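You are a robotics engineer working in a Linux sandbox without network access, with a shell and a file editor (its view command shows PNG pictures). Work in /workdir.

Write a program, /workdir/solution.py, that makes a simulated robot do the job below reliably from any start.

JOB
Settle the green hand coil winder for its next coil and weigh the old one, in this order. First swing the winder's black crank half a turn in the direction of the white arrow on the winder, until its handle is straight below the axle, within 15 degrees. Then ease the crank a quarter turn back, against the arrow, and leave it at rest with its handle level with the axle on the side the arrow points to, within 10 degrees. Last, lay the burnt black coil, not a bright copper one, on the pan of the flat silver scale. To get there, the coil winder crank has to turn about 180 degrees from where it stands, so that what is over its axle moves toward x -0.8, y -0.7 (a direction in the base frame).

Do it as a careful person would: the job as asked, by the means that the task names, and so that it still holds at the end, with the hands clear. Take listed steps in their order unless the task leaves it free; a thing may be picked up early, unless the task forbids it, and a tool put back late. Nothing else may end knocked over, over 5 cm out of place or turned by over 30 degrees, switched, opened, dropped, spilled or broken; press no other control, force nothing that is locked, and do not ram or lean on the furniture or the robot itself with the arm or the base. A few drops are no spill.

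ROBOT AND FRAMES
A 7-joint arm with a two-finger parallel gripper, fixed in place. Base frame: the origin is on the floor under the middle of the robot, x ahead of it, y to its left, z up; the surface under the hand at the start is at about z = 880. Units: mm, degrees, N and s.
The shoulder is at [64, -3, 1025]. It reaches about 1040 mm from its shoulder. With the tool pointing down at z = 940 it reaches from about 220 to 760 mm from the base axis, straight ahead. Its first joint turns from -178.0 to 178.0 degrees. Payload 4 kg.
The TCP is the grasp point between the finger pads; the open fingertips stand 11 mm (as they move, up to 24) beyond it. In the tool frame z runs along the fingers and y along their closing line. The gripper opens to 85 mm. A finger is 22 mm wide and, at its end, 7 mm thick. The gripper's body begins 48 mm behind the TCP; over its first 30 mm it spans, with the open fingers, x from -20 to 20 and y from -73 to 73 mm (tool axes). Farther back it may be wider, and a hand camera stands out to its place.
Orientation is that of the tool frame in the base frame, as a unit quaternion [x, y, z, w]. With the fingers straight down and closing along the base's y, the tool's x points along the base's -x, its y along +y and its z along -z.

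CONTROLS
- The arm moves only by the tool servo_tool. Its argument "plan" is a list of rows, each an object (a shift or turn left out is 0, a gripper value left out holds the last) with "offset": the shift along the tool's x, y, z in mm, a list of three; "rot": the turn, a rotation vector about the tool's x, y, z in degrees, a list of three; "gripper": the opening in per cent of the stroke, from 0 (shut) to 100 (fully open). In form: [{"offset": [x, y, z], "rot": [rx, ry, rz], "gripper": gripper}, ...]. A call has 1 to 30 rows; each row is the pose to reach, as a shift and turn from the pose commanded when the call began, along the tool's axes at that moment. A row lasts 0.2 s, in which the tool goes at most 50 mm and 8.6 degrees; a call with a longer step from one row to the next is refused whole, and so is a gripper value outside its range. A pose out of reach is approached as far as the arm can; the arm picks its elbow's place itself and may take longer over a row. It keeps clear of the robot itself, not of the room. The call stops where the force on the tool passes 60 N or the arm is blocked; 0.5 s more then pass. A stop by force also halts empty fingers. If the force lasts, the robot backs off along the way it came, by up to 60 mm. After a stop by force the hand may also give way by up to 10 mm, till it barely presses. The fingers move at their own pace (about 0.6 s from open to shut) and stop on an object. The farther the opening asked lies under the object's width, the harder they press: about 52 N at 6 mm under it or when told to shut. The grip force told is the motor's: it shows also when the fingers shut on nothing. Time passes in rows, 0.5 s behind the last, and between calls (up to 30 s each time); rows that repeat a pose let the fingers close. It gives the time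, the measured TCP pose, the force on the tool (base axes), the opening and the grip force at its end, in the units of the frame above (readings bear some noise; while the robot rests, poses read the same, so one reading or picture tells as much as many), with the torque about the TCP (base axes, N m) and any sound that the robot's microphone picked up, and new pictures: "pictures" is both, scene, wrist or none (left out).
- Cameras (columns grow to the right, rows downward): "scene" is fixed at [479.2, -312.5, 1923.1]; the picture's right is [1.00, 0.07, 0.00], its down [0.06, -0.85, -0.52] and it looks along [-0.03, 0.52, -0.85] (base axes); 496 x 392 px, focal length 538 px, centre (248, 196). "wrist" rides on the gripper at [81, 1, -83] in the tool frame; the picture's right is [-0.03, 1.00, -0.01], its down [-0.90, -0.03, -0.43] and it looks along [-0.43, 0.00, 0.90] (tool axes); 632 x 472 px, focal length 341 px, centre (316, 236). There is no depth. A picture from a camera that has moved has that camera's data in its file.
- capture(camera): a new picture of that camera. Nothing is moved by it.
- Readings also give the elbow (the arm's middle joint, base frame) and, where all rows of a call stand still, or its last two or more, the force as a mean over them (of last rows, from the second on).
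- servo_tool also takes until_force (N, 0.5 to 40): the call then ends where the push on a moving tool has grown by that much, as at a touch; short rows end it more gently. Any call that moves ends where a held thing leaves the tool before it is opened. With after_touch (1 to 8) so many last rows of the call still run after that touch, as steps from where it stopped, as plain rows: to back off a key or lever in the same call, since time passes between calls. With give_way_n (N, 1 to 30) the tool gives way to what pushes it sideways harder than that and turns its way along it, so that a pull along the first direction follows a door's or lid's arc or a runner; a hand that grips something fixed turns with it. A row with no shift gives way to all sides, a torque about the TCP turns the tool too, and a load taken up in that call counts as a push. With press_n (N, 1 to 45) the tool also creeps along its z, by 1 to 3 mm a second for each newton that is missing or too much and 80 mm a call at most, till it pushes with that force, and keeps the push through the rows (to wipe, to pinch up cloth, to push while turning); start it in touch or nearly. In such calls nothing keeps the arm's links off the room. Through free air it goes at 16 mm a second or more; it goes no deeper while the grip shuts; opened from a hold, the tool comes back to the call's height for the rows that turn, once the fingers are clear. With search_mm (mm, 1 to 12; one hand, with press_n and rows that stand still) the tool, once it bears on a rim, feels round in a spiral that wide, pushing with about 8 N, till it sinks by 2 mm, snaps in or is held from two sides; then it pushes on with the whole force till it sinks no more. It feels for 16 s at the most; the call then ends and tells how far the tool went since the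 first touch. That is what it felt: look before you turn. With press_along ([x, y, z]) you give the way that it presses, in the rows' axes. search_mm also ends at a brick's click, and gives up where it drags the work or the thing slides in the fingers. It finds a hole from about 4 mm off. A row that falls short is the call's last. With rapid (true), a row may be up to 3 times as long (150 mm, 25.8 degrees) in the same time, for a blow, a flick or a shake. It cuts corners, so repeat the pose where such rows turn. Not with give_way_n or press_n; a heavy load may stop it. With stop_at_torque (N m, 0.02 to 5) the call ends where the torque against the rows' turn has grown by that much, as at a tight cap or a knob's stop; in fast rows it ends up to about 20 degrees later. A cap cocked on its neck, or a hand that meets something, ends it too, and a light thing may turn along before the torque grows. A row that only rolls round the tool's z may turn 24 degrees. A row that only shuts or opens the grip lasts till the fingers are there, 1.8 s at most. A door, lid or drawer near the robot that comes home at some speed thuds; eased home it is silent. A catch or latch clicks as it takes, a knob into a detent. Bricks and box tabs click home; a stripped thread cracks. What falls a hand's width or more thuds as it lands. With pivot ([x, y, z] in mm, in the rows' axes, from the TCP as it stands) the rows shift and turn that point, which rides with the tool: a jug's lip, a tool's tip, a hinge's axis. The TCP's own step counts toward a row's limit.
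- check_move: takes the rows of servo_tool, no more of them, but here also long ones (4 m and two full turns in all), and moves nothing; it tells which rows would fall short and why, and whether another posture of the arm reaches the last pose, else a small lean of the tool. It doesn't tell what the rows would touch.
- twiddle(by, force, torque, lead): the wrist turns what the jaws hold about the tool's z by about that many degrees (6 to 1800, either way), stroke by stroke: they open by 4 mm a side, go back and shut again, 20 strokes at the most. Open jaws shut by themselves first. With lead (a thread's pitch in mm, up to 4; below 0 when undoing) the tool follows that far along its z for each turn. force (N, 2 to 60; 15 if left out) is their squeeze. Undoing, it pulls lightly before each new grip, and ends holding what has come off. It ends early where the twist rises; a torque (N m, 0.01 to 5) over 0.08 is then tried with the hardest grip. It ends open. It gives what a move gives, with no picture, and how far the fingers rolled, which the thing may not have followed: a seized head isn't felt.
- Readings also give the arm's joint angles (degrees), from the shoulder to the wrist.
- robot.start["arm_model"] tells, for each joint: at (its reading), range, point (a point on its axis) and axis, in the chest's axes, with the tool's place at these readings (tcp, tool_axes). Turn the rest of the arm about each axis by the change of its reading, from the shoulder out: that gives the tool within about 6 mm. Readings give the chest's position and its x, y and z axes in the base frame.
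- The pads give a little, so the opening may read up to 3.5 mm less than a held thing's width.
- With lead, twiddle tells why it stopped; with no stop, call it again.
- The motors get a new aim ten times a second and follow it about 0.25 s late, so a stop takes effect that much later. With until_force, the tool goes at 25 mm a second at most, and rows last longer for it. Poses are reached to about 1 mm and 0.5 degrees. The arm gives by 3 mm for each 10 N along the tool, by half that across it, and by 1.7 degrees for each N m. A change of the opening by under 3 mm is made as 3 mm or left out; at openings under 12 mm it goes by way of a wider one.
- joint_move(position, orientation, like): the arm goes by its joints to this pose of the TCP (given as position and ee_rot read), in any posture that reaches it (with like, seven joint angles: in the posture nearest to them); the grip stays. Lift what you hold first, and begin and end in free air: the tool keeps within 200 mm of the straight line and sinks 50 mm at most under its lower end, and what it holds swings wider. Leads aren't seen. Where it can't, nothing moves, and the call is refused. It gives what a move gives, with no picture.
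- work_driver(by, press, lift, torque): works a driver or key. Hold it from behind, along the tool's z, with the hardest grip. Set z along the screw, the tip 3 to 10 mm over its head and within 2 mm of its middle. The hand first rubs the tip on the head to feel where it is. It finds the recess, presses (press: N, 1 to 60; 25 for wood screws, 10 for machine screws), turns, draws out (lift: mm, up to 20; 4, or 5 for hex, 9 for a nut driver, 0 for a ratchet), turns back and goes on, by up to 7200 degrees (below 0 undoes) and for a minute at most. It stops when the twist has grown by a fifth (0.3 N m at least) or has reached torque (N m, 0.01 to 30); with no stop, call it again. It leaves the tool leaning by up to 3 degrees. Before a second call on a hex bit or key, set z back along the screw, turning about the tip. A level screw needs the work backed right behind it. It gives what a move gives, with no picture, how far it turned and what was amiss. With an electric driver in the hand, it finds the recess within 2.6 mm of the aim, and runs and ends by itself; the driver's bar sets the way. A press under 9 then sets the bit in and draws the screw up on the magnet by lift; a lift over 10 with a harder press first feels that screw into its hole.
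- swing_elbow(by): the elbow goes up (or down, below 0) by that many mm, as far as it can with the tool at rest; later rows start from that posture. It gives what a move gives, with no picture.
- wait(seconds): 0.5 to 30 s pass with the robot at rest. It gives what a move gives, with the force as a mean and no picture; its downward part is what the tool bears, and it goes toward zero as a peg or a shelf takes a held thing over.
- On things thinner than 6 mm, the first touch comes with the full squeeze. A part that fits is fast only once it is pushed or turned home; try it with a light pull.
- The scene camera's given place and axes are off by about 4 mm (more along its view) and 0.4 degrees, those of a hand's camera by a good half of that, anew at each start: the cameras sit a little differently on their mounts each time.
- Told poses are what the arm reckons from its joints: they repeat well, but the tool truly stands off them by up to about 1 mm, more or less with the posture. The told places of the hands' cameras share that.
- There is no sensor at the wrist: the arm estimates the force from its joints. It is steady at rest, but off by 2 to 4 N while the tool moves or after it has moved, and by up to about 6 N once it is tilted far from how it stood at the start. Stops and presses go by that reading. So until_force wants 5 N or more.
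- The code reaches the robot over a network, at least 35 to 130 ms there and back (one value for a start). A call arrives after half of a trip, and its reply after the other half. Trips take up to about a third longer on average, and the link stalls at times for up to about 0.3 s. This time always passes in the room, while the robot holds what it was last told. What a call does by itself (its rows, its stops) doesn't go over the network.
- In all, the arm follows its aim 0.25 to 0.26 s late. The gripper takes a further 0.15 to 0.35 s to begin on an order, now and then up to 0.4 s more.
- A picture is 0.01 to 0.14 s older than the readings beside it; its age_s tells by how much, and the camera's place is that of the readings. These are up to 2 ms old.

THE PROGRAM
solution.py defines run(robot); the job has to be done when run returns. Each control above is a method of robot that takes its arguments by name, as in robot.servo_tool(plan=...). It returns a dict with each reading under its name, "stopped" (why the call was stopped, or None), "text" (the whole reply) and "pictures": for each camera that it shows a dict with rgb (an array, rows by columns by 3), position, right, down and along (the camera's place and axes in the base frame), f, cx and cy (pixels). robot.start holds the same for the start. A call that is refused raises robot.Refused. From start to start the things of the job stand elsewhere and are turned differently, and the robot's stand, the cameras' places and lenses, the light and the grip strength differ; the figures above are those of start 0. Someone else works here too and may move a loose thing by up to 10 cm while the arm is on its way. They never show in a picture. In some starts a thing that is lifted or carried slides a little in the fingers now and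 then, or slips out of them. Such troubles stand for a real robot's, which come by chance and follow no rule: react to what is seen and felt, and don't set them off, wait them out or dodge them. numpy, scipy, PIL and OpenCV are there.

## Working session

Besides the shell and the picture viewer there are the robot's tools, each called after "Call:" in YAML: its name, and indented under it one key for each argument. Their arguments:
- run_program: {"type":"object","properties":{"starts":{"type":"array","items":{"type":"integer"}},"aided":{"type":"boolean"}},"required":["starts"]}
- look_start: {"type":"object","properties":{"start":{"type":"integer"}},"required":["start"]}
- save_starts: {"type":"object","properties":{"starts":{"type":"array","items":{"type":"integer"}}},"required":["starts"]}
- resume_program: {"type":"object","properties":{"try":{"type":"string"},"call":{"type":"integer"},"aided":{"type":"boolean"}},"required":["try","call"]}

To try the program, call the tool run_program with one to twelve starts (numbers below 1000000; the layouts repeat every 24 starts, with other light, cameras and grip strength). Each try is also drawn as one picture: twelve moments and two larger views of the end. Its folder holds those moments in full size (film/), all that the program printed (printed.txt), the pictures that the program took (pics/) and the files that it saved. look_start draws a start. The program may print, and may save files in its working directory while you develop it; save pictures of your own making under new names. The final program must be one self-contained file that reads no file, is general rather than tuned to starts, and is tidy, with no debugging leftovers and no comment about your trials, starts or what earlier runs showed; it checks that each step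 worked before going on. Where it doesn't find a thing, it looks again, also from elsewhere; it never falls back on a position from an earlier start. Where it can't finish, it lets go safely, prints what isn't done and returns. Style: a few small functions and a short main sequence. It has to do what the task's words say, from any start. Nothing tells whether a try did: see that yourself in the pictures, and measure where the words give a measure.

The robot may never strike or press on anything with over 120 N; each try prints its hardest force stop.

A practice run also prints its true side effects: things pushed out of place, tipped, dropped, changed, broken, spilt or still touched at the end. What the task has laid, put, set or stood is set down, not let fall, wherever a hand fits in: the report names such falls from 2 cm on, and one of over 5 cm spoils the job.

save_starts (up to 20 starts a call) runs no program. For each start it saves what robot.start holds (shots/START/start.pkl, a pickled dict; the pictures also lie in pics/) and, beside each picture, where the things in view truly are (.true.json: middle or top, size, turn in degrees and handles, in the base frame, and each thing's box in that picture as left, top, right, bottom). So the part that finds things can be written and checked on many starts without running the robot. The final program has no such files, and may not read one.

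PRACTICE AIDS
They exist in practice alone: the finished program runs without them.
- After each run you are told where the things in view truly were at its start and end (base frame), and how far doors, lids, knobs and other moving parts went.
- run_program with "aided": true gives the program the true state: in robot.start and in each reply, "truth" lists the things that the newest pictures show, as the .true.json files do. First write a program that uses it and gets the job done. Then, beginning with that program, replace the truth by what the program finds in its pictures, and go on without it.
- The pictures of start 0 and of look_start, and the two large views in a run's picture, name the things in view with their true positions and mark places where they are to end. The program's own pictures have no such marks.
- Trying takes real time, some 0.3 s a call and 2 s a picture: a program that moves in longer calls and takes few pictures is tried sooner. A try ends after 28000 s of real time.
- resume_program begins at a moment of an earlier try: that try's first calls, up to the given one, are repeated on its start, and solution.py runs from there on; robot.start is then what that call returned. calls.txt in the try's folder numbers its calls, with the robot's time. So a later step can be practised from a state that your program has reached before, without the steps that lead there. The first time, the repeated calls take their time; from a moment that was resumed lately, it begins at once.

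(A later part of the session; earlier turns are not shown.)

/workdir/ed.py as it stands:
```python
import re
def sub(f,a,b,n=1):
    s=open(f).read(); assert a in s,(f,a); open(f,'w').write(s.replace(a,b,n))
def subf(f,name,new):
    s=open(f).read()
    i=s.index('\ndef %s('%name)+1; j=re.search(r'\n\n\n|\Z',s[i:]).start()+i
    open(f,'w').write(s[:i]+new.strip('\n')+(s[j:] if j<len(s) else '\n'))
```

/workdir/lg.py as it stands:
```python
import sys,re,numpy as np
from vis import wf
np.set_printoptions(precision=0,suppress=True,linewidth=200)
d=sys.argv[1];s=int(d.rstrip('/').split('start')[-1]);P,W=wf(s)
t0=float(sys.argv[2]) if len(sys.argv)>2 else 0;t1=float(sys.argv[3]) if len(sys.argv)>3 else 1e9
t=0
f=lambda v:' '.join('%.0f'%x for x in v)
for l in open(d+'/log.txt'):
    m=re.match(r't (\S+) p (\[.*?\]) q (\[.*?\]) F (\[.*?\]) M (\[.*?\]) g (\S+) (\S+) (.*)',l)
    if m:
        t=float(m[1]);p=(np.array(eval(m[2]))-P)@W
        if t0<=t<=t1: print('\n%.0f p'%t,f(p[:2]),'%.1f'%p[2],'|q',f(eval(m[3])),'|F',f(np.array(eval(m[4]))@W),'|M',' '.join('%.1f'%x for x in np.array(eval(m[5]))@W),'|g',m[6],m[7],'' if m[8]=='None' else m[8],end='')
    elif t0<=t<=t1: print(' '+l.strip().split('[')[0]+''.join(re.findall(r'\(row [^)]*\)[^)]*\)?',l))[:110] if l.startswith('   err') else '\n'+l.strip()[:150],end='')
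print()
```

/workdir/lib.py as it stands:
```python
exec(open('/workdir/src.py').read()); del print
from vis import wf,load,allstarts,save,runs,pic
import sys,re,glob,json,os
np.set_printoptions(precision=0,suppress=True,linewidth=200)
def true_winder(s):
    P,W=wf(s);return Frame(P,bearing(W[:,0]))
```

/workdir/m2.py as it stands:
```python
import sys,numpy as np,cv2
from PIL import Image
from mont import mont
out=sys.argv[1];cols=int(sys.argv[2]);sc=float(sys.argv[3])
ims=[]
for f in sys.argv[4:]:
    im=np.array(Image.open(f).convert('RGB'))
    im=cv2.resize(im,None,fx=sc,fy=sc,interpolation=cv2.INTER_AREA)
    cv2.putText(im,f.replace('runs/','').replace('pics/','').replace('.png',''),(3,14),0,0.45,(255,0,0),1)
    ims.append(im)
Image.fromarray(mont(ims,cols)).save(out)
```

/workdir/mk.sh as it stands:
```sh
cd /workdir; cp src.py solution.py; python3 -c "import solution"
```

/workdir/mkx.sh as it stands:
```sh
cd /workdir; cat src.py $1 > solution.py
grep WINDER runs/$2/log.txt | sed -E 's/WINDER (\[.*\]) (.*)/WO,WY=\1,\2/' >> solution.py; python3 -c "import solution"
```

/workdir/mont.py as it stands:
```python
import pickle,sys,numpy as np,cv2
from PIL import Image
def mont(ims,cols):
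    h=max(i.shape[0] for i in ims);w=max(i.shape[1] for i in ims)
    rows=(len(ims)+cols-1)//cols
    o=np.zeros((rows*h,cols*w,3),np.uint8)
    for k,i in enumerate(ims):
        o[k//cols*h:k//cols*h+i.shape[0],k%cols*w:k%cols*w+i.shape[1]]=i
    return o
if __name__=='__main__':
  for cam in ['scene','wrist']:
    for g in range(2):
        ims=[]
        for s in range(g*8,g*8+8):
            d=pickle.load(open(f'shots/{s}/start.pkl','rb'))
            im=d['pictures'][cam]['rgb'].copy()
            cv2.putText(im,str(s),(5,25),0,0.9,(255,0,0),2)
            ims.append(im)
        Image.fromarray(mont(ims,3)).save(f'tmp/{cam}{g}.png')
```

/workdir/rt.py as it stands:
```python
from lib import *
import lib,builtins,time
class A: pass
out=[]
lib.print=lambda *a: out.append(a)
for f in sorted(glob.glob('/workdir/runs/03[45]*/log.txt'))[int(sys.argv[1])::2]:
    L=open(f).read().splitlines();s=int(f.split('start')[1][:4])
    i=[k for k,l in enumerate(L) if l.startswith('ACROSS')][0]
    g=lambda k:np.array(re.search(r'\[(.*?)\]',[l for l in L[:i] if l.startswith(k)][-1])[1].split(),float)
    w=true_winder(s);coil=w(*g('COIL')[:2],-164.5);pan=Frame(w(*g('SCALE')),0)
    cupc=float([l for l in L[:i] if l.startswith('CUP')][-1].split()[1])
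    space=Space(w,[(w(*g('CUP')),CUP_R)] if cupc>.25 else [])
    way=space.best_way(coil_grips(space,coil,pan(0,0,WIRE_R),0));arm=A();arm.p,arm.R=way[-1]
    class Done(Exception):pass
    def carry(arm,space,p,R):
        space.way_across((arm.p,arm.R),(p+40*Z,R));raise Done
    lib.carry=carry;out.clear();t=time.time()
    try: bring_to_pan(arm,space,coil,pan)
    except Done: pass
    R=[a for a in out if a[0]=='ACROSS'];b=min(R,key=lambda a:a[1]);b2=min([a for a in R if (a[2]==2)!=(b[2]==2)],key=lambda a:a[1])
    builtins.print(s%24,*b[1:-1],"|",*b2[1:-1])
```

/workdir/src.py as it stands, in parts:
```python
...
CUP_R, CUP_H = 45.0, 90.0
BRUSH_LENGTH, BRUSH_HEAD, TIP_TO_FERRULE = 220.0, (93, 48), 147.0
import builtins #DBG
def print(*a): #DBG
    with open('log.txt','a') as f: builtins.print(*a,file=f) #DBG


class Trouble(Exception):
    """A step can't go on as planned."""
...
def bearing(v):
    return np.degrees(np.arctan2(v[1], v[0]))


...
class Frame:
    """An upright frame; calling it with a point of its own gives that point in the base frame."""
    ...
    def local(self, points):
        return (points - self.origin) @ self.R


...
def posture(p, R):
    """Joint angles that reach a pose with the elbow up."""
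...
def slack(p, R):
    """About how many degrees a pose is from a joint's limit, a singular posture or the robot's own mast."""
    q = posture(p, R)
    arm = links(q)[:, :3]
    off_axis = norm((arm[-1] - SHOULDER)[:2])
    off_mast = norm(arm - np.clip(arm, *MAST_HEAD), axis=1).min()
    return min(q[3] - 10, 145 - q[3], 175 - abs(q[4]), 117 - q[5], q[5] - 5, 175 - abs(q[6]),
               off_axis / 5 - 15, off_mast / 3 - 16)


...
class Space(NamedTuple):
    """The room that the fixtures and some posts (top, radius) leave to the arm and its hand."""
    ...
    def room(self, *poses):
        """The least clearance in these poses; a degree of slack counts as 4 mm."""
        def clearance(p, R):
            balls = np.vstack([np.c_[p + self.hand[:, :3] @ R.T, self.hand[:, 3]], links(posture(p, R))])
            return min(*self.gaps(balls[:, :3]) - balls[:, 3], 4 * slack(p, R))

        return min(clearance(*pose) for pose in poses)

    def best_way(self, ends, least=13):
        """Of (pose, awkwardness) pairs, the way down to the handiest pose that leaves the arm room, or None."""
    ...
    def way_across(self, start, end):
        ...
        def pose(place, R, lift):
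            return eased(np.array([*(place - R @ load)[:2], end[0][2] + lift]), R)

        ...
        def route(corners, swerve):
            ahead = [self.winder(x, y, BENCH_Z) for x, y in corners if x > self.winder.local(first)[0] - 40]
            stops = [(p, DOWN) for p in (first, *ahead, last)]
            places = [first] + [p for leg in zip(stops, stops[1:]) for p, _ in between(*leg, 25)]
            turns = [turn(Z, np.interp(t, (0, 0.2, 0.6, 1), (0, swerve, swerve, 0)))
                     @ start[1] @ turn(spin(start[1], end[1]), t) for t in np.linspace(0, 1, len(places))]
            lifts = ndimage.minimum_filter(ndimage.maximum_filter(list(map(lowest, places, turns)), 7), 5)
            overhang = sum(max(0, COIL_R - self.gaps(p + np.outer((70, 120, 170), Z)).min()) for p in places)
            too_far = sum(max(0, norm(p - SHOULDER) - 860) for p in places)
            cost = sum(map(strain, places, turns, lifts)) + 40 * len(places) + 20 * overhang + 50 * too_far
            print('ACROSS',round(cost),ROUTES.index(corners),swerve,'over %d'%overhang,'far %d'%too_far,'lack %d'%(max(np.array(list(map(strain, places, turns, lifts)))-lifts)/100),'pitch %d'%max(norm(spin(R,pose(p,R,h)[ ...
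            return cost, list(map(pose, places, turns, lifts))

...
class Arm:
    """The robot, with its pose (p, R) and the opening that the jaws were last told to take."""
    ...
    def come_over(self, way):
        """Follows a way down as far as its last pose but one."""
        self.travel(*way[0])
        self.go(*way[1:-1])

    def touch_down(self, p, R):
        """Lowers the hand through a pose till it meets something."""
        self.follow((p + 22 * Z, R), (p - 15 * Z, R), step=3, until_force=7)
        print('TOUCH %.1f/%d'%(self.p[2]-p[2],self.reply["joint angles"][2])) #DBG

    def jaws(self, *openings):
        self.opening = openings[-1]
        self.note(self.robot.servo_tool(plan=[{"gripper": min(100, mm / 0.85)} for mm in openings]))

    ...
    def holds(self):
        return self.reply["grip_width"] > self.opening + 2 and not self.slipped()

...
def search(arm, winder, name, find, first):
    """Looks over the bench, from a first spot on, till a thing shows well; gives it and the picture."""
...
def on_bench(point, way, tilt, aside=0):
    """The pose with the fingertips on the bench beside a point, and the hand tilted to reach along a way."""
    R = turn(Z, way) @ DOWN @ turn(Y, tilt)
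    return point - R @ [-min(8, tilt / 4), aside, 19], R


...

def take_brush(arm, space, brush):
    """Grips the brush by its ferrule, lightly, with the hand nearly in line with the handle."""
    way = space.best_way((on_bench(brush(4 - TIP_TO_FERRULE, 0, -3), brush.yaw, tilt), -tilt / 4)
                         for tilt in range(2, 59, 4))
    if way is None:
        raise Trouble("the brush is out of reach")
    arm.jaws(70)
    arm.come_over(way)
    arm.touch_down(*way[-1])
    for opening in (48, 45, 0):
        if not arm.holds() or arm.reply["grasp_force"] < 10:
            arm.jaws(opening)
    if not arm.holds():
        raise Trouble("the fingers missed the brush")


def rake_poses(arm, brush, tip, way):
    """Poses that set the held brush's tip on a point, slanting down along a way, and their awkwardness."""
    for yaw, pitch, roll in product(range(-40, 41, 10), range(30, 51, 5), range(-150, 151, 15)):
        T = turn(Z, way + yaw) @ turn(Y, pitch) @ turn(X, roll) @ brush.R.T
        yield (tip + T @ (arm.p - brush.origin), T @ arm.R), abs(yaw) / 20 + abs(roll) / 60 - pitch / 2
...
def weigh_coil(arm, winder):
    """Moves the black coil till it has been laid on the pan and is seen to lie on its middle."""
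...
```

Call:
run_program:
  starts: [2400,2401,2402,2403,2404,2405,2406,2407,2408,2409,2410,2411]

```text
start 2400: the program ran to its end; ended at 186 s after 100 calls; force stops 0; side effects: none; picture: runs/045_start2400/film.png
truly, at the start (base frame, mm): coil winder crank middle [271.0, 377.0, 1056.0], turned to 0.0 degrees (shut 0.0, open 360.0); burnt black coil middle [541.0, 696.0, 885.0], turned 120.0 degrees; wire scale pan top [699.0, 72.0, 897.0], turned -67.0 degrees; turn counter hand middle [303.0, 275.0, 1093.0], turned to 0.0 degrees (shut 0.0, open 360.0); winder wire reel middle [436.0, 552.0, 980.0], turned to 0.0 degrees (shut 0.0, open 360.0)
truly, at the end (base frame, mm): coil winder crank middle [266.0, 373.0, 1049.0], turned to 90.2 degrees (shut 0.0, open 360.0); burnt black coil middle [694.0, 71.0, 903.0], turned 87.0 degrees; wire scale pan top [699.0, 72.0, 897.0], turned -67.0 degrees; winder wire reel middle [436.0, 552.0, 980.0], turned to 90.2 degrees (shut 0.0, open 360.0)
truly, parts that move: coil winder crank turns from 0 (shut) to 360 (open) degrees: 0 at the start, -0.6 to 181.1 on the way, 90.2 at the end; turn counter hand turns from 0 (shut) to 360 (open) degrees: 0 at the start, 0 to 1.8 on the way, 0.9 at the end; winder wire reel turns from 0 (shut) to 360 (open) degrees: 0 at the start, -0.6 to 181.1 on the way, 90.2 at the end; wire scale tare button slides from 0 (shut) to 2 (open) mm: -0 at the start, -0 to -0 on the way, -0 at the end; left side bench drawer slides from 0 (shut) to 415 (open) mm: 0 at the start, 0 to 0 on the way, 0 at the end; right side bench drawer slides from 0 (shut) to 415 (open) mm: 0 at the start, 0 to 0 on the way, 0 at the end

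start 2401: the program ran to its end; ended at 199 s after 113 calls; force stops 0; side effects: none; picture: runs/045_start2401/film.png
truly, at the start (base frame, mm): coil winder crank middle [346.0, -272.0, 1047.0], turned to 0.0 degrees (shut 0.0, open 360.0); burnt black coil middle [728.0, -455.0, 876.0], turned 0.0 degrees; wire scale pan top [55.0, -568.0, 889.0], turned -151.0 degrees; turn counter hand middle [242.0, -298.0, 1084.0], turned to 0.0 degrees (shut 0.0, open 360.0); winder wire reel middle [512.0, -446.0, 971.0], turned to 0.0 degrees (shut 0.0, open 360.0); wire scale middle [46.0, -552.0, 880.0], turned -151.0 degrees
truly, at the end (base frame, mm): coil winder crank middle [342.0, -267.0, 1040.0], turned to 91.1 degrees (shut 0.0, open 360.0); burnt black coil middle [57.0, -567.0, 894.0], turned -107.0 degrees; wire scale pan top [55.0, -568.0, 889.0], turned -151.0 degrees; winder wire reel middle [512.0, -446.0, 971.0], turned to 91.1 degrees (shut 0.0, open 360.0); wire scale middle [46.0, -552.0, 880.0], turned -151.0 degrees
truly, parts that move: coil winder crank turns from 0 (shut) to 360 (open) degrees: 0 at the start, -0.3 to 180.4 on the way, 91.1 at the end; turn counter hand turns from 0 (shut) to 360 (open) degrees: 0 at the start, 0 to 1.8 on the way, 0.9 at the end; winder wire reel turns from 0 (shut) to 360 (open) degrees: 0 at the start, -0.3 to 180.4 on the way, 91.1 at the end; wire scale tare button slides from 0 (shut) to 2 (open) mm: -0 at the start, -0 to -0 on the way, -0 at the end; left side bench drawer slides from 0 (shut) to 415 (open) mm: 0 at the start, 0 to 0 on the way, 0 at the end; right side bench drawer slides from 0 (shut) to 415 (open) mm: 0 at the start, 0 to 0 on the way, 0 at the end

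start 2402: the program ran to its end; ended at 185 s after 106 calls; force stops 0; side effects: none; picture: runs/045_start2402/film.png
truly, at the start (base frame, mm): coil winder crank middle [376.0, -399.0, 1057.0], turned to 0.0 degrees (shut 0.0, open 360.0); burnt black coil middle [698.0, -439.0, 886.0], turned 126.0 degrees; wire scale pan top [53.0, -795.0, 898.0], turned -145.0 degrees; turn counter hand middle [280.0, -447.0, 1094.0], turned to 0.0 degrees (shut 0.0, open 360.0)
truly, at the end (base frame, mm): coil winder crank middle [371.0, -395.0, 1050.0], turned to 92.8 degrees (shut 0.0, open 360.0); burnt black coil middle [52.0, -790.0, 904.0], turned 84.0 degrees; wire scale pan top [53.0, -795.0, 898.0], turned -145.0 degrees; winder wire reel middle [574.0, -536.0, 980.0], turned to 92.8 degrees (shut 0.0, open 360.0)
truly, parts that move: coil winder crank turns from 0 (shut) to 360 (open) degrees: 0 at the start, 0 to 174.2 on the way, 92.8 at the end; turn counter hand turns from 0 (shut) to 360 (open) degrees: 0 at the start, 0 to 1.7 on the way, 0.9 at the end; winder wire reel turns from 0 (shut) to 360 (open) degrees: 0 at the start, 0 to 174.2 on the way, 92.8 at the end; wire scale tare button slides from 0 (shut) to 2 (open) mm: -0 at the start, -0 to -0 on the way, -0 at the end; left side bench drawer slides from 0 (shut) to 415 (open) mm: 0 at the start, 0 to 0 on the way, 0 at the end; right side bench drawer slides from 0 (shut) to 415 (open) mm: 0 at the start, 0 to 0 on the way, 0 at the end

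start 2403: the program ran to its end; ended at 183 s after 99 calls; force stops 0; side effects: none; picture: runs/045_start2403/film.png
truly, at the start (base frame, mm): coil winder crank middle [362.0, 279.0, 1050.0], turned to 0.0 degrees (shut 0.0, open 360.0); burnt black coil middle [731.0, 360.0, 879.0], turned 155.0 degrees; wire scale pan top [498.0, -224.0, 892.0], turned -100.0 degrees; turn counter hand middle [325.0, 179.0, 1087.0], turned to 0.0 degrees (shut 0.0, open 360.0); winder wire reel middle [600.0, 316.0, 974.0], turned to 0.0 degrees (shut 0.0, open 360.0)
truly, at the end (base frame, mm): coil winder crank middle [356.0, 279.0, 1044.0], turned to 87.1 degrees (shut 0.0, open 360.0); burnt black coil middle [497.0, -222.0, 897.0], turned 88.0 degrees; wire scale pan top [498.0, -224.0, 892.0], turned -100.0 degrees; turn counter hand middle [325.0, 179.0, 1087.0], turned to 0.9 degrees (shut 0.0, open 360.0); winder wire reel middle [600.0, 316.0, 974.0], turned to 87.1 degrees (shut 0.0, open 360.0)
truly, parts that move: coil winder crank turns from 0 (shut) to 360 (open) degrees: 0 at the start, 0 to 176.5 on the way, 87.1 at the end; turn counter hand turns from 0 (shut) to 360 (open) degrees: 0 at the start, 0 to 1.8 on the way, 0.9 at the end; winder wire reel turns from 0 (shut) to 360 (open) degrees: 0 at the start, 0 to 176.5 on the way, 87.1 at the end; wire scale tare button slides from 0 (shut) to 2 (open) mm: -0 at the start, -0 to -0 on the way, -0 at the end; left side bench drawer slides from 0 (shut) to 415 (open) mm: 0 at the start, 0 to 0 on the way, 0 at the end; right side bench drawer slides from 0 (shut) to 415 (open) mm: 0 at the start, 0 to 0 on the way, 0 at the end; baking oven door turns from 0 (shut) to 110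 (open) degrees: 0 at the start, 0 to 0 on the way, 0 at the end

start 2404: the program ran to its end; ended at 344 s after 217 calls; force stops 0; side effects: varnish brush was pushed out of place; picture: runs/045_start2404/film.png
truly, at the start (base frame, mm): coil winder crank middle [534.0, 364.0, 1054.0], turned to 0.0 degrees (shut 0.0, open 360.0); burnt black coil middle [887.0, 747.0, 883.0], turned 115.0 degrees; wire scale pan top [618.0, -43.0, 895.0], turned -77.0 degrees; turn counter hand middle [499.0, 263.0, 1091.0], turned to 0.0 degrees (shut 0.0, open 360.0)
truly, at the end (base frame, mm): coil winder crank middle [527.0, 363.0, 1048.0], turned to 89.7 degrees (shut 0.0, open 360.0); burnt black coil middle [887.0, 747.0, 883.0], turned 115.0 degrees; wire scale pan top [618.0, -43.0, 895.0], turned -77.0 degrees; winder wire reel middle [771.0, 408.0, 978.0], turned to 89.7 degrees (shut 0.0, open 360.0); varnish brush middle [716.0, 590.0, 886.0], turned -118.0 degrees; tin varnish cup middle [633.0, 808.0, 923.0], turned 86.0 degrees; spanner middle [975.0, 592.0, 1416.0], turned 173.0 degrees
truly, parts that move: coil winder crank turns from 0 (shut) to 360 (open) degrees: 0 at the start, -1 to 182.1 on the way, 89.7 at the end; turn counter hand turns from 0 (shut) to 360 (open) degrees: 0 at the start, 0 to 1.8 on the way, 0.9 at the end; winder wire reel turns from 0 (shut) to 360 (open) degrees: 0 at the start, -1 to 182.1 on the way, 89.7 at the end; wire scale tare button slides from 0 (shut) to 2 (open) mm: -0 at the start, -0 to -0 on the way, -0 at the end; left side bench drawer slides from 0 (shut) to 415 (open) mm: 0 at the start, 0 to 0 on the way, 0 at the end; vice jaw slides from 0 (shut) to 80 (open) mm: -0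 at the start, -0 to -0 on the way, -0 at the end; vice screw bar turns from 0 (shut) to 200 (open) degrees: -0 at the start, -0 to -0 on the way, -0 at the end

start 2405: the program ran to its end; ended at 204 s after 112 calls; force stops 0; side effects: none; picture: runs/045_start2405/film.png
truly, at the start (base frame, mm): coil winder crank middle [336.0, -286.0, 1054.0], turned to 0.0 degrees (shut 0.0, open 360.0); burnt black coil middle [717.0, -407.0, 883.0], turned -75.0 degrees; wire scale pan top [48.0, -637.0, 895.0], turned -131.0 degrees; varnish brush middle [614.0, -79.0, 885.0], turned 131.0 degrees; winder wire reel middle [521.0, -441.0, 977.0], turned to 0.0 degrees (shut 0.0, open 360.0)
truly, at the end (base frame, mm): coil winder crank middle [331.0, -282.0, 1047.0], turned to 89.3 degrees (shut 0.0, open 360.0); burnt black coil middle [45.0, -635.0, 901.0], turned -136.0 degrees; wire scale pan top [48.0, -637.0, 895.0], turned -131.0 degrees; winder wire reel middle [521.0, -441.0, 977.0], turned to 89.3 degrees (shut 0.0, open 360.0)
truly, parts that move: coil winder crank turns from 0 (shut) to 360 (open) degrees: 0 at the start, 0 to 177.5 on the way, 89.3 at the end; winder wire reel turns from 0 (shut) to 360 (open) degrees: 0 at the start, 0 to 177.5 on the way, 89.3 at the end; wire scale tare button slides from 0 (shut) to 2 (open) mm: -0 at the start, -0 to -0 on the way, -0 at the end; turn counter hand turns from 0 (shut) to 360 (open) degrees: 0 at the start, 0 to 1.8 on the way, 0.9 at the end; left side bench drawer slides from 0 (shut) to 415 (open) mm: 0 at the start, 0 to 0 on the way, 0 at the end

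start 2406: the program ran to its end; ended at 182 s after 101 calls; force stops 0; side effects: none; picture: runs/045_start2406/film.png
truly, at the start (base frame, mm): coil winder crank middle [498.0, -232.0, 1058.0], turned to 0.0 degrees (shut 0.0, open 360.0); burnt black coil middle [829.0, -209.0, 887.0], turned -170.0 degrees; wire scale pan top [240.0, -558.0, 899.0], turned -129.0 degrees; turn counter hand middle [399.0, -273.0, 1095.0], turned to 0.0 degrees (shut 0.0, open 360.0)
truly, at the end (base frame, mm): coil winder crank middle [493.0, -228.0, 1051.0], turned to 91.5 degrees (shut 0.0, open 360.0); burnt black coil middle [240.0, -557.0, 905.0], turned 123.0 degrees; wire scale pan top [240.0, -558.0, 899.0], turned -129.0 degrees; winder wire reel middle [687.0, -382.0, 981.0], turned to 91.5 degrees (shut 0.0, open 360.0); wire scale middle [226.0, -547.0, 890.0], turned -129.0 degrees
truly, parts that move: coil winder crank turns from 0 (shut) to 360 (open) degrees: 0 at the start, 0 to 179.4 on the way, 91.5 at the end; turn counter hand turns from 0 (shut) to 360 (open) degrees: 0 at the start, 0 to 1.8 on the way, 0.9 at the end; winder wire reel turns from 0 (shut) to 360 (open) degrees: 0 at the start, 0 to 179.4 on the way, 91.5 at the end; wire scale tare button slides from 0 (shut) to 2 (open) mm: -0 at the start, -0 to -0 on the way, -0 at the end

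start 2407: the program ran to its end; ended at 191 s after 98 calls; force stops 0; side effects: none; picture: runs/045_start2407/film.png
truly, at the start (base frame, mm): coil winder crank middle [461.0, 12.0, 1062.0], turned to 0.0 degrees (shut 0.0, open 360.0); burnt black coil middle [866.0, 133.0, 891.0], turned -50.0 degrees; wire scale pan top [560.0, -489.0, 903.0], turned -87.0 degrees; turn counter hand middle [416.0, -85.0, 1099.0], turned to 0.0 degrees (shut 0.0, open 360.0); winder wire reel middle [701.0, 31.0, 985.0], turned to 0.0 degrees (shut 0.0, open 360.0)
truly, at the end (base frame, mm): coil winder crank middle [454.0, 12.0, 1055.0], turned to 90.6 degrees (shut 0.0, open 360.0); burnt black coil middle [562.0, -490.0, 909.0], turned -72.0 degrees; wire scale pan top [560.0, -489.0, 903.0], turned -87.0 degrees; winder wire reel middle [701.0, 31.0, 985.0], turned to 90.6 degrees (shut 0.0, open 360.0)
truly, parts that move: coil winder crank turns from 0 (shut) to 360 (open) degrees: 0 at the start, -0.9 to 183.2 on the way, 90.6 at the end; turn counter hand turns from 0 (shut) to 360 (open) degrees: 0 at the start, 0 to 1.8 on the way, 0.9 at the end; winder wire reel turns from 0 (shut) to 360 (open) degrees: 0 at the start, -0.9 to 183.2 on the way, 90.6 at the end; wire scale tare button slides from 0 (shut) to 2 (open) mm: -0 at the start, -0 to -0 on the way, -0 at the end; left side bench drawer slides from 0 (shut) to 415 (open) mm: 0 at the start, 0 to 0 on the way, 0 at the end; socket switch turns from -7 (shut) to 7 (open) degrees: -7 at the start, -7 to -7 on the way, -7 at the end; right side bench drawer slides from 0 (shut) to 415 (open) mm: 0 at the start, 0 to 0 on the way, 0 at the end; second socket switch turns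 from -7 (shut) to 7 (open) degrees: 7 at the start, 7 to 7 on the way, 7 at the end

start 2408: the program ran to its end; ended at 266 s after 142 calls; force stops 0; side effects: none; picture: runs/045_start2408/film.png
truly, at the start (base frame, mm): coil winder crank middle [389.0, -230.0, 1055.0], turned to 0.0 degrees (shut 0.0, open 360.0); burnt black coil middle [770.0, -341.0, 884.0], turned 143.0 degrees; wire scale pan top [126.0, -541.0, 896.0], turned -130.0 degrees; varnish brush middle [647.0, -64.0, 887.0], turned 150.0 degrees
truly, at the end (base frame, mm): coil winder crank middle [385.0, -225.0, 1048.0], turned to 95.4 degrees (shut 0.0, open 360.0); burnt black coil middle [127.0, -543.0, 902.0], turned 86.0 degrees; wire scale pan top [126.0, -541.0, 896.0], turned -130.0 degrees; winder wire reel middle [572.0, -388.0, 978.0], turned to 95.4 degrees (shut 0.0, open 360.0); wire scale middle [112.0, -530.0, 887.0], turned -130.0 degrees
truly, parts that move: coil winder crank turns from 0 (shut) to 360 (open) degrees: 0 at the start, 0 to 176.9 on the way, 95.4 at the end; winder wire reel turns from 0 (shut) to 360 (open) degrees: 0 at the start, 0 to 176.9 on the way, 95.4 at the end; wire scale tare button slides from 0 (shut) to 2 (open) mm: -0 at the start, -0 to -0 on the way, -0 at the end; turn counter hand turns from 0 (shut) to 360 (open) degrees: 0 at the start, 0 to 1.8 on the way, 1 at the end; left side bench drawer slides from 0 (shut) to 415 (open) mm: 0 at the start, 0 to 0 on the way, 0 at the end

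start 2409: the program ran to its end; ended at 257 s after 125 calls; force stops 0; side effects: none; picture: runs/045_start2409/film.png
truly, at the start (base frame, mm): coil winder crank middle [284.0, 301.0, 1066.0], turned to 0.0 degrees (shut 0.0, open 360.0); burnt black coil middle [650.0, 459.0, 895.0], turned -167.0 degrees; wire scale pan top [414.0, -184.0, 907.0], turned -81.0 degrees; turn counter hand middle [243.0, 203.0, 1103.0], turned to 0.0 degrees (shut 0.0, open 360.0); winder wire reel middle [523.0, 329.0, 989.0], turned to 0.0 degrees (shut 0.0, open 360.0)
truly, at the end (base frame, mm): coil winder crank middle [278.0, 301.0, 1060.0], turned to 89.0 degrees (shut 0.0, open 360.0); burnt black coil middle [405.0, -179.0, 913.0], turned 127.0 degrees; wire scale pan top [414.0, -184.0, 907.0], turned -81.0 degrees; winder wire reel middle [523.0, 329.0, 989.0], turned to 89.0 degrees (shut 0.0, open 360.0)
truly, parts that move: coil winder crank turns from 0 (shut) to 360 (open) degrees: 0 at the start, 0 to 178 on the way, 89 at the end; turn counter hand turns from 0 (shut) to 360 (open) degrees: 0 at the start, 0 to 1.8 on the way, 0.9 at the end; winder wire reel turns from 0 (shut) to 360 (open) degrees: 0 at the start, 0 to 178 on the way, 89 at the end; wire scale tare button slides from 0 (shut) to 2 (open) mm: -0 at the start, -0 to -0 on the way, -0 at the end; left side bench drawer slides from 0 (shut) to 415 (open) mm: 0 at the start, 0 to 0 on the way, 0 at the end; right side bench drawer slides from 0 (shut) to 415 (open) mm: 0 at the start, 0 to 0 on the way, 0 at the end

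start 2410: the program ran to its end; ended at 222 s after 116 calls; force stops 0; side effects: none; picture: runs/045_start2410/film.png
truly, at the start (base frame, mm): coil winder crank middle [437.0, 249.0, 1061.0], turned to 0.0 degrees (shut 0.0, open 360.0); burnt black coil middle [856.0, 483.0, 890.0], turned 50.0 degrees; wire scale pan top [612.0, -246.0, 903.0], turned -99.0 degrees; turn counter hand middle [402.0, 148.0, 1098.0], turned to 0.0 degrees (shut 0.0, open 360.0)
truly, at the end (base frame, mm): coil winder crank middle [430.0, 248.0, 1055.0], turned to 89.1 degrees (shut 0.0, open 360.0); burnt black coil middle [611.0, -248.0, 908.0], turned -8.0 degrees; wire scale pan top [612.0, -246.0, 903.0], turned -99.0 degrees; winder wire reel middle [674.0, 291.0, 985.0], turned to 89.1 degrees (shut 0.0, open 360.0)
truly, parts that move: coil winder crank turns from 0 (shut) to 360 (open) degrees: 0 at the start, -1 to 183.5 on the way, 89.1 at the end; turn counter hand turns from 0 (shut) to 360 (open) degrees: 0 at the start, 0 to 1.8 on the way, 0.9 at the end; winder wire reel turns from 0 (shut) to 360 (open) degrees: 0 at the start, -1 to 183.5 on the way, 89.1 at the end; wire scale tare button slides from 0 (shut) to 2 (open) mm: -0 at the start, -0 to -0 on the way, -0 at the end; left side bench drawer slides from 0 (shut) to 415 (open) mm: 0 at the start, 0 to 0 on the way, 0 at the end; right side bench drawer slides from 0 (shut) to 415 (open) mm: 0 at the start, 0 to 0 on the way, 0 at the end

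start 2411: the program ran to its end; ended at 188 s after 106 calls; force stops 0; side effects: none; picture: runs/045_start2411/film.png
truly, at the start (base frame, mm): coil winder crank middle [546.0, 3.0, 1053.0], turned to 0.0 degrees (shut 0.0, open 360.0); burnt black coil middle [594.0, 169.0, 882.0], turned -102.0 degrees; wire scale pan top [575.0, -412.0, 894.0], turned -100.0 degrees; turn counter hand middle [497.0, -92.0, 1090.0], turned to 0.0 degrees (shut 0.0, open 360.0)
truly, at the end (base frame, mm): coil winder crank middle [540.0, 4.0, 1047.0], turned to 87.7 degrees (shut 0.0, open 360.0); burnt black coil middle [573.0, -408.0, 900.0], turned -152.0 degrees; wire scale pan top [575.0, -412.0, 894.0], turned -100.0 degrees; winder wire reel middle [787.0, 13.0, 976.0], turned to 87.7 degrees (shut 0.0, open 360.0); wire scale middle [558.0, -408.0, 885.0], turned -100.0 degrees
truly, parts that move: coil winder crank turns from 0 (shut) to 360 (open) degrees: 0 at the start, -1.2 to 180.4 on the way, 87.7 at the end; turn counter hand turns from 0 (shut) to 360 (open) degrees: 0 at the start, 0 to 1.8 on the way, 0.9 at the end; winder wire reel turns from 0 (shut) to 360 (open) degrees: 0 at the start, -1.2 to 180.4 on the way, 87.7 at the end; wire scale tare button slides from 0 (shut) to 2 (open) mm: -0 at the start, -0 to -0 on the way, -0 at the end
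```

```bash
cd /workdir && python3 an.py 045 | sed 's/<load slipped out>//g'
```

```text
2400: j36 H181 H181 H91 W21 T-0.9/4 W29 T26.5/-1 DONE H90
2401: j27 H181 H181 H90 W27 T1.1/-7 W45 T32.3/16 W40 T10.2/0 W40 T24.9/4 DONE H90
2402: j43 H174 H174 H96 H93 W37 T2.6/1 W35 T26.2/5 DONE H91
2403: j74 H176 H176 H88 W25 T-0.6/-11 W33 FLIP T22.3/-73 DONE H88
2404: j50 H182 H182 H88 W-40 W-40 W40 T-2.7/2 W27 LOST@155.1  W0 <brush is out of > W0 <brush is out of > W0 <brush is out of > W0 <brush is out of > W0 <brush is out of > W0 <brush is out of > W0 <brush is out of > W0 <brush is out of > W0 <brush is out of > W0 <brush is out of > W0 <brush is out of > <coil is out of r> W-40 W-40 W0 <brush is out of > W0 <brush is out of > W0 <brush is out of > W0 <brush is out of > W0 <brush is out of > W0 <brush is out of > W0 <brush is out of > W0 <brush is out of > W0 <brush is out of > W0 <brush is out of > W0 <brush is out of > W0 <brush is out of > <coil is out of r> Not done: lay the black coil on the scale. Not done: see that the crank is still level.
2405: j31 H178 H178 H94 H90 W30 T-0.5/1 W42 T31.1/6 DONE H90
2406: j62 H179 H179 H90 W26 T1.5/-2 W48 T25.4/15 DONE H90
2407: j54 H183 H183 H90 W37 T-0.5/3 W52 T24.8/-27 DONE H91
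2408: j36 H170 H177 H177 H92 W28 <coil has moved.> W35 T1.8/0 W35 LOST@195.7  W33 T2.9/1 W40 T26.6/8 DONE H93
2409: j58 H178 H177 H88 W30 T-1.6/0 W40 LOST@145.8  W26 T-1.3/0 W25 LOST@183.4  W30 T-2.3/7 W28 T29.1/-9 DONE H89
2410: j115 H182 H182 H88 W4 W14 T0.2/0 DRAG W39 T0.6/-3 W62 T24.3/10 DONE H90
2411: j39 H180 H180 H84 H90 W26 T-1.7/-2 W26 T21.8/6 DONE H90
```

```bash
cd /workdir && python3 lg.py runs/045_start2404 125 172 | cut -c1-150 | grep -v 'ACROSS [0-9]* [12]'; python3 lg.py runs/045_start2403 128 160 | cut -c1-170 | grep -v 'ACROSS [0-9]* [01]'; python3 m2.py /tmp/a.png 2 .9 $(ls runs/045_start2404/film/* | sed -n '4p;7p')
```

```text
127 p -262 -54 197.6 |q 51 33 -4 32 2 86 -1 |F 0 2 -1 |M -0.1 0.1 0.2 |g 85.2 0.1  err 1.4 0.4 
BRUSH 0.87 [-376.  124. -158.] 0
130 p -271 12 201.3 |q 48 40 -3 19 2 87 -0 |F 2 0 -1 |M -0.1 0.2 0.2 |g 85.2 0.1  err 1.3 0.3 
BRUSH 0.86 [-367.  125. -158.] -3
WAY room [40, 70, 134, 138] tilt 58 yaw -61
131 p -271 11 201.3 |q 48 40 -3 20 2 86 -0 |F 2 1 -1 |M -0.2 0.2 0.3 |g 70.4 0.3 
134 p -347 -63 178.7 |q 83 52 27 19 33 89 -67 |F 1 4 -0 |M -0.0 0.1 0.2 |g 70.4 0.0  err 1.0 0.5 
136 p -347 -64 178.7 |q 79 52 -0 20 58 92 -71 |F 1 3 -1 |M -0.0 0.1 0.0 |g 70.4 0.0 
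140 p -388 -32 -120.2 |q 77 66 2 43 60 71 -101 |F 2 1 -0 |M 0.2 0.1 0.4 |g 70.4 0.1  err 1.3 0.4 
144 p -389 -34 -152.5 |q 78 68 2 44 60 70 -104 |F -1 1 0 |M 0.1 -0.2 0.0 |g 70.4 0.3 stopped in row 16: the force on the tool changed by as much as wa
TOUCH -2.7/2
145 p -388 -33 -150.2 |q 78 68 2 44 60 70 -104 |F -1 2 2 |M 0.4 -0.4 -0.1 |g 51.1 16.0 
WAY room [77, 70, 32, 27] tilt 72 yaw 123
ACROSS 39600 0 0 over 0 far 778 lack 0 pitch 2 [0, 0, 0, 0, 0, 0, 6]
ACROSS 105163 0 -40 over 0 far 778 lack 65 pitch 21 [0, 0, 0, 0, 0, 0, 6]
ACROSS 40847 0 40 over 0 far 778 lack 4 pitch 4 [2, 2, 2, 10, 12, 8, 6]
155 p -370 150 -66.2 |q 65 70 5 36 73 55 -23 |F 1 3 -0 |M 0.1 -0.2 0.1 |g 48.0 0.1 stopped in row 20: the held thing left the tool; the commanded pose
Attempt broken off: the load slipped out of the fingers.
159 p -261 29 177.8 |q 71 34 4 65 71 62 -17 |F 1 3 -1 |M 0.2 -0.0 0.2 |g 48.0 0.1  err 0.7 0.1 
160 p -261 29 177.9 |q 71 34 4 65 71 62 -17 |F 1 3 -1 |M 0.2 -0.0 0.2 |g 84.8 0.1 
163 p -264 11 202.7 |q 44 39 -20 22 16 86 -3 |F 1 1 -0 |M -0.1 0.1 0.2 |g 84.8 0.0  err 0.9 0.3 
165 p -264 11 202.6 |q 48 38 -2 23 2 85 0 |F 1 1 -0 |M 0.0 0.1 0.3 |g 84.8 0.1 
BRUSH 0.80 [-405.  268. -158.] 63
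167 p -263 89 200.0 |q 44 38 -2 31 1 67 -0 |F 1 1 0 |M -0.1 -0.1 0.4 |g 84.8 0.2  err 1.1 0.5 
BRUSH 0.86 [-405.  268. -158.] 63
WAY room [36, 28, 16, 0] tilt 34 yaw 22
Attempt broken off: the brush is out of reach.
170 p -234 53 178.4 |q 43 28 -2 53 1 55 -1 |F 1 3 2 |M -0.3 0.1 0.5 |g 84.8 0.0  err 0.3 0.3 
171 p -234 53 177.9 |q 43 28 -2 53 1 55 -1 |F 1 3 1 |M -0.3 0.1 0.5 |g 84.8 0.0 

128 p -102 266 204.7 |q 28 29 1 37 -1 85 0 |F -0 2 2 |M -0.2 -0.1 0.1 |g 85.1 0.0  err 0.4 0.2 
COIL 0.80 [-150.  376. -164.]
CUP 0.64 [-402.  276.  -80.]
BRUSH 0.79 [-398.  195. -158.] 4
COPPER 0.47 [ 260.  412. -164.]
COPPER 0.23 [-114.  224. -164.]
WAY room [96, 25, 30, 30] tilt 48 yaw 34
131 p -103 266 204.8 |q 28 29 1 37 -1 85 0 |F -0 2 2 |M -0.2 -0.1 0.1 |g 32.4 0.0 
133 p -55 256 181.2 |q -3 19 -16 71 -33 60 57 |F -1 3 -0 |M -0.1 -0.2 -0.0 |g 32.4 0.1  err 0.2 0.2 
134 p -55 256 180.9 |q 6 18 -3 71 -39 62 60 |F -1 3 1 |M -0.1 -0.2 0.3 |g 32.4 0.1 
138 p -114 410 -115.0 |q 7 52 -10 68 -48 35 81 |F -1 1 0 |M -0.0 -0.2 -0.0 |g 32.4 0.0  err 1.2 0.4 
COIL 0.54 [-152.  380. -164.]
142 p -115 416 -145.4 |q 6 55 -12 67 -48 33 84 |F -1 1 3 |M -0.1 -0.3 0.1 |g 32.4 0.3 stopped in row 16: the force on the tool changed by as much as was asked; the comman
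TOUCH -0.6/-11
144 p -115 416 -144.2 |q 6 55 -12 68 -49 32 83 |F -1 2 3 |M 0.2 -0.1 -0.1 |g 10.4 29.5 
COIL 0.48 [-144.  382. -164.]
WAY room [33, 68, 49, 41] tilt 48 yaw 16
ACROSS 1259 2 0 over 2 far 0 lack 0 pitch 0 [0, 0, 0, 0, 0, 0, 0, 0, 0, 0, 0, 0, 0, 0, 0]
ACROSS 2890 2 -40 over 2 far 0 lack 0 pitch 11 [8, 8, 8, 4, 4, 6, 8, 8, 8, 10, 8, 2, 2, 2, 0]
ACROSS 2083 2 40 over 2 far 0 lack 5 pitch 0 [0, 0, 0, 0, 0, 0, 0, 0, 0, 0, 0, 0, 0, 0, 0]
152 p 438 90 -85.5 |q -96 37 -75 131 -54 -20 86 |F 1 0 -1 |M 0.1 -0.0 0.1 |g 10.8 29.2  err 1.3 0.2 
153 p 459 80 -85.4 |q -98 37 -74 130 -54 -20 85 |F 0 2 -1 |M -0.1 0.0 0.0 |g 10.4 28.9  err 0.9 0.4 
SCALE 0.42 [ 410.   72. -152.] 168
158 p 459 81 -126.6 |q -94 48 -73 133 -46 -31 83 |F 0 0 -0 |M 0.1 -0.1 0.1 |g 10.8 29.9 stopped in row 16: the force on the tool changed by as much as was asked; the comm
TOUCH 22.3/-73
159 p 459 81 -126.6 |q -94 48 -73 133 -46 -31 83 |F 0 0 -0 |M 0.1 -0.1 0.2 |g 28.8 0.0 
```

View /tmp/a.png

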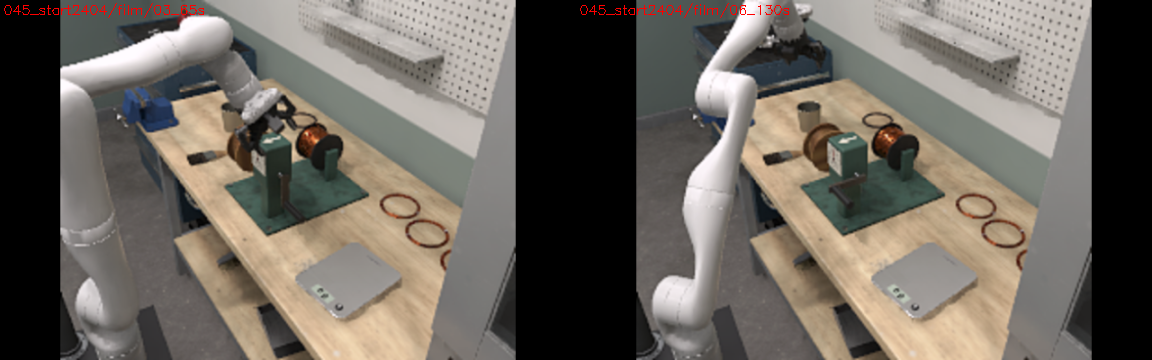

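```bash
cd /workdir && python3 - <<'E'
from lib import *
for f in sorted(glob.glob('/workdir/runs/04[1245]*/log.txt')):
    s=int(re.search(r'start(\d+)',f)[1]); w=true_winder(s);o=[];L=open(f).read().splitlines();go=False
    for i,l in enumerate(L):
        if l.startswith('SCALE'): go=True
        if l.startswith('t ') and go:
            q=eval(re.search(r' q (\[.*?\])',l)[1]);p=w.local(np.array(eval(re.search(r' p (\[.*?\])',l)[1])))
            if p[2]<-115 and (abs(q[2])>22 or q[5]<25) and 'as much' in l:
                m=re.search(r'\[(.*?)\]',L[i+1])[1].split()
                o.append('x%d j3=%d q5=%d/%s'%(p[0],q[2],q[5],m[5]))
    if o: print(f.split('/')[-2],'; '.join(o))
E
grep -n '^t ' runs/045_start2410/log.txt | awk -F'[][]' '{split($4,a,","); if (a[3]>80||a[3]<-80) print $1,$4}'
```

```text
041_start1014 x262 j3=-10 q5=12/13.
042_start1023 x357 j3=11 q5=19/16.; x31 j3=13 q5=21/23.; x361 j3=0 q5=19/16.
042_start1027 x210 j3=-50 q5=-5/29.; x-372 j3=0 q5=19/19.
044_start1009 x11 j3=-12 q5=15/18.
044_start1020 x439 j3=-15 q5=7/13.
044_start1027 x267 j3=2 q5=24/20.
045_start2400 x364 j3=-1 q5=13/7.
045_start2403 x458 j3=-73 q5=-31/37.
045_start2407 x-278 j3=3 q5=19/19.; x348 j3=-27 q5=9/16.
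045_start2409 x345 j3=-9 q5=19/19.
1:t 0.0 p  122.0, -13.3, 87.2, 68.2, 14.2, 111.8, 150.6
3:t 5.1 p  132.0, -4.0, 115.1, 68.0, 3.7, 110.3, 13.7
```

```bash
cd /workdir && python3 - <<'E'
from ed import *
f='src.py'
sub(f,'''    return min(q[3] - 10, 145 - q[3], 175 - abs(q[4]), 117 - q[5], q[5] - 5, 175 - abs(q[6]),
               off_axis / 5 - 15, off_mast / 3 - 16)''','''    off_straight = np.interp(q[5], (0, 30, 45), (0, 6, 40))
    return min(q[3] - 10, 145 - q[3], 175 - abs(q[4]), 117 - q[5], 175 - abs(q[6]),
               off_straight, off_axis / 5 - 15, off_mast / 3 - 16)''')
sub(f,"'over %d'%overhang,","'q5 %d'%min(posture(*pose(p,R,h))[5] for p,R,h in zip(places,turns,lifts)),'tilt %d'%np.degrees(np.arccos(-end[1][2,2])),'over %d'%overhang,")
sub(f,'''    way = space.best_way((on_bench(brush(4 - TIP_TO_FERRULE, 0, -3), brush.yaw, tilt), -tilt / 4)
                         for tilt in range(2, 59, 4))
''','''    grips = [(on_bench(brush(-TIP_TO_FERRULE - back, 0, -3), brush.yaw, tilt), back / 3 - tilt / 4)
             for tilt in range(2, 59, 2) for back in (-4, 10, 25)]
    way = space.best_way(grips, least=0)
''')
E
(python3 rt.py 0 > /tmp/r0 & python3 rt.py 1 > /tmp/r1; wait); cat /tmp/r0 /tmp/r1 | sort -n | cut -d'|' -f1 | sed 's/over/o/;s/far/f/;s/lack/l/;s/pitch/p/' | tr '\n' ';'
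python3 - <<'E'
from lib import *
import lib
w=true_winder(4);b=Frame(w(-405,268,-162),63);sp=Space(w,[(w(-536,140,-80),45)])
for back in (-4,10,25):
  print([(t,int(sp.room(P)),int(4*slack(*P))) for t in range(26,62,4) for P in [on_bench(b(-147-back,0,-3),b.yaw,t)]])
E
grep CUP runs/045_start2404/log.txt
```

```text
0 3624 2 40 q5 38 tilt 42 o 2 f 0 l 7 p 1 ;1 2709 2 -40 q5 43 tilt 18 o 2 f 0 l 2 p 8 ;2 8062 1 -40 q5 68 tilt 18 o 160 f 0 l 1 p 7 ;3 3228 2 0 q5 30 tilt 48 o 2 f 0 l 0 p 0 ;5 1788 2 -40 q5 51 tilt 18 o 2 f 0 l 0 p 15 ;6 8227 1 -40 q5 56 tilt 18 o 160 f 0 l 0 p 2 ;7 3708 2 40 q5 35 tilt 42 o 2 f 0 l 0 p 0 ;8 2809 2 -40 q5 47 tilt 18 o 2 f 0 l 1 p 15 ;9 2668 2 40 q5 45 tilt 29 o 2 f 0 l 0 p 0 ;10 2968 2 0 q5 47 tilt 18 o 2 f 0 l 0 p 18 ;11 7187 1 -40 q5 66 tilt 11 o 160 f 0 l 0 p 8 ;12 3735 2 -40 q5 55 tilt 18 o 2 f 19 l 2 p 28 ;13 2888 2 40 q5 41 tilt 29 o 2 f 0 l 0 p 0 ;14 4000 0 0 q5 31 tilt 48 o 0 f 0 l 0 p 0 ;15 3482 2 -40 q5 37 tilt 18 o 2 f 0 l 3 p 16 ;16 2788 2 40 q5 41 tilt 18 o 2 f 0 l 0 p 6 ;17 2327 2 -40 q5 68 tilt 11 o 2 f 0 l 4 p 14 ;18 2768 2 0 q5 45 tilt 29 o 2 f 0 l 0 p 0 ;19 8938 1 -40 q5 51 tilt 18 o 160 f 1 l 0 p 42 ;20 3062 2 40 q5 39 tilt 36 o 2 f 0 l 2 p 0 ;21 2908 2 40 q5 40 tilt 29 o 2 f 0 l 0 p 2 ;22 4638 2 -40 q5 51 tilt 18 o 2 f 23 l 5 p 24 ;23 8364 1 40 q5 43 tilt 29 o 160 f 7 l 0 p 8 ;[(26, -40, -40), (30, -18, 5), (34, -2, 75), (38, -17, 116), (42, -30, 97), (46, -42, 43), (50, -40, 22), (54, -42, 20), (58, -43, 21)]
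[(26, -40, -40), (30, 2, 56), (34, -13, 103), (38, -29, 138), (42, -42, 81), (46, -39, 32), (50, -37, 21), (54, -42, 20), (58, -42, 21)]
[(26, 1, 35), (30, -8, 90), (34, -24, 128), (38, -40, 122), (42, -38, 65), (46, -32, 23), (50, -41, 21), (54, -42, 20), (58, -42, 22)]
CUP 0.46 [-536.  148.  -80.]
CUP 0.45 [-536.  148.  -80.]
```

```bash
cd /workdir && python3 - <<'E'
from ed import *
f='src.py'
subf(f,'take_brush','''
def take_brush(arm, space, brush):
    """Grips the brush lightly by its ferrule, which swings it into line with the hand; gives its new frame."""
    ferrule = brush(-TIP_TO_FERRULE, 0, 0)
    grips = [(on_bench(ferrule - 3 * Z, brush.yaw + skew, tilt), abs(skew) / 2 - tilt / 4)
             for tilt in range(2, 59, 4) for skew in range(-25, 26, 5)]
    way = space.best_way(grips, least=0)
    if way is None:
        raise Trouble("the brush is out of reach")
    arm.jaws(76)
    arm.come_over(way)
    arm.touch_down(*way[-1])
    for openings in (range(68, 47, -4), [45], [0]):
        if not arm.holds() or arm.reply["grasp_force"] < 10:
            arm.jaws(*openings)
    if not arm.holds():
        raise Trouble("the fingers missed the brush")
    held = Frame(ferrule, bearing(arm.R @ Y) + 90)
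    return Frame(held(TIP_TO_FERRULE, 0, 0), held.yaw)
''')
sub(f,'(93, 48), 147.0','(93, 48), 143.0')
sub(f,'            take_brush(arm, space, brush)','            brush = take_brush(arm, space, brush)')
E
cat > x_b.py <<'E'


_search=search
def search(arm,winder,name,*a,first=[1]):
    if name=='brush' and first:
        first.pop()
        return Frame(winder(-367,125,-162),-3),None
    return _search(arm,winder,name,*a)
_take=take_brush
def take_brush(arm,space,brush,first=[1]):
    if first: first.pop(); raise Trouble('skip')
    return _take(arm,space,brush)
def run(robot):
    arm=Arm(robot); winder=Frame(np.array(WO),WY)
    weigh_coil(arm,winder)
E
sh mkx.sh x_b.py 045_start2404; awk '$2>158 && $2<166' runs/045_start2404/calls.txt
```

```text
81 159.1 s servo_tool
82 160.5 s servo_tool
83 163.2 s servo_tool
84 164.9 s joint_move
85 165.0 s capture
```

Call:
resume_program:
  try: "045_start2404"
  call: 82

```text
start 2404: the program ran to its end; ended at 466 s after 121 calls; force stops 0; side effects: none; picture: runs/046_start2404/film.png
truly, at the start (base frame, mm): coil winder crank middle [534.0, 364.0, 1054.0], turned to 0.0 degrees (shut 0.0, open 360.0); burnt black coil middle [887.0, 747.0, 883.0], turned 115.0 degrees; wire scale pan top [618.0, -43.0, 895.0], turned -77.0 degrees; turn counter hand middle [499.0, 263.0, 1091.0], turned to 0.0 degrees (shut 0.0, open 360.0)
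truly, at the end (base frame, mm): coil winder crank middle [527.0, 363.0, 1048.0], turned to 89.7 degrees (shut 0.0, open 360.0); burnt black coil middle [618.0, -40.0, 901.0], turned 132.0 degrees; wire scale pan top [619.0, -43.0, 895.0], turned -77.0 degrees; wire scale middle [601.0, -47.0, 886.0], turned -77.0 degrees; wire scale tare button middle [530.0, -120.0, 897.0], slid to -0.0 (shut 0.0, open 2.0)
truly, parts that move: coil winder crank turns from 0 (shut) to 360 (open) degrees: 0 at the start, -1 to 182.1 on the way, 89.7 at the end; turn counter hand turns from 0 (shut) to 360 (open) degrees: 0 at the start, 0 to 1.8 on the way, 0.9 at the end; winder wire reel turns from 0 (shut) to 360 (open) degrees: 0 at the start, -1 to 182.1 on the way, 89.7 at the end; wire scale tare button slides from 0 (shut) to 2 (open) mm: -0 at the start, -0 to -0 on the way, -0 at the end; left side bench drawer slides from 0 (shut) to 415 (open) mm: 0 at the start, 0 to 0 on the way, 0 at the end; vice jaw slides from 0 (shut) to 80 (open) mm: -0 at the start, -0 to -0 on the way, -0 at the end; vice screw bar turns from 0 (shut) to 200 (open) degrees: -0 at the start, -0 to -0 on the way, -0 at the end
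```

```bash
cd /workdir && python3 an.py 046; grep -E 'WAY|BRUSH|DRAG' runs/046*/log.txt | cut -c1-100 | head -30
```

```text
2404: j33 W-40 <.> W19 T-6.1/-6 W-9 LOST@204.7 <load slipped out> W18 T-6.1/-5 W-8 T4.9/21 W38 T-3.9/3 W27 DRAG T7.2/4 W16 T0.4/2 W33 LOST@359.2 <load slipped out> W-9 W24 T0.8/4 DRAG W24 T1.5/4 W25 T26.0/0 DONE
BRUSH 0.85 [-405.  270. -158.] 63
WAY room [41, 43, -40, -40] tilt 12 yaw -3
WAY room [50, 38, -40, -40] tilt 20 yaw -50
BRUSH 0.79 [-405.  268. -158.] 63
BRUSH 0.86 [-405.  268. -158.] 63
WAY room [29, 29, 28, 19] tilt 30 yaw 12
WAY room [36, 22, -1, -9] tilt 90 yaw 159
BRUSH 0.90 [-386.  280. -158.] 51
BRUSH 0.94 [-386.  282. -158.] 51
WAY room [33, 45, 36, 18] tilt 30 yaw 9
WAY room [37, 22, -2, -8] tilt 90 yaw 159
BRUSH 0.85 [-367.  123. -158.] -3
WAY room [38, 72, 135, 139] tilt 58 yaw -61
WAY room [77, 71, 32, 27] tilt 72 yaw 123
DRAG [-292.  214. -164.] [28, 39, 50, 46, 36, 25, 10, -3]
BRUSH 0.88 [-367.  133. -158.] -3
BRUSH 0.24 [-109.  480. -158.] -84
WAY room [80, 63, 21, 16] tilt 60 yaw -23
WAY room [50, 89, 53, 33] tilt 60 yaw 26
BRUSH 0.25 [-457.  471. -158.] 99
WAY room [22, 23, -1, -9] tilt 60 yaw -3
WAY room [75, 34, 31, 24] tilt 59 yaw -20
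DRAG [-303.  134. -164.] [26, 33, 30, 30, 32, 36, 33, 22]
BRUSH 0.80 [-376.  128. -158.] 0
WAY room [59, 37, 31, 24] tilt 24 yaw -16
WAY room [134, 160, 69, 25] tilt 24 yaw 15
```

```bash
cd /workdir && sh mk.sh
```

```text
(no output)
```

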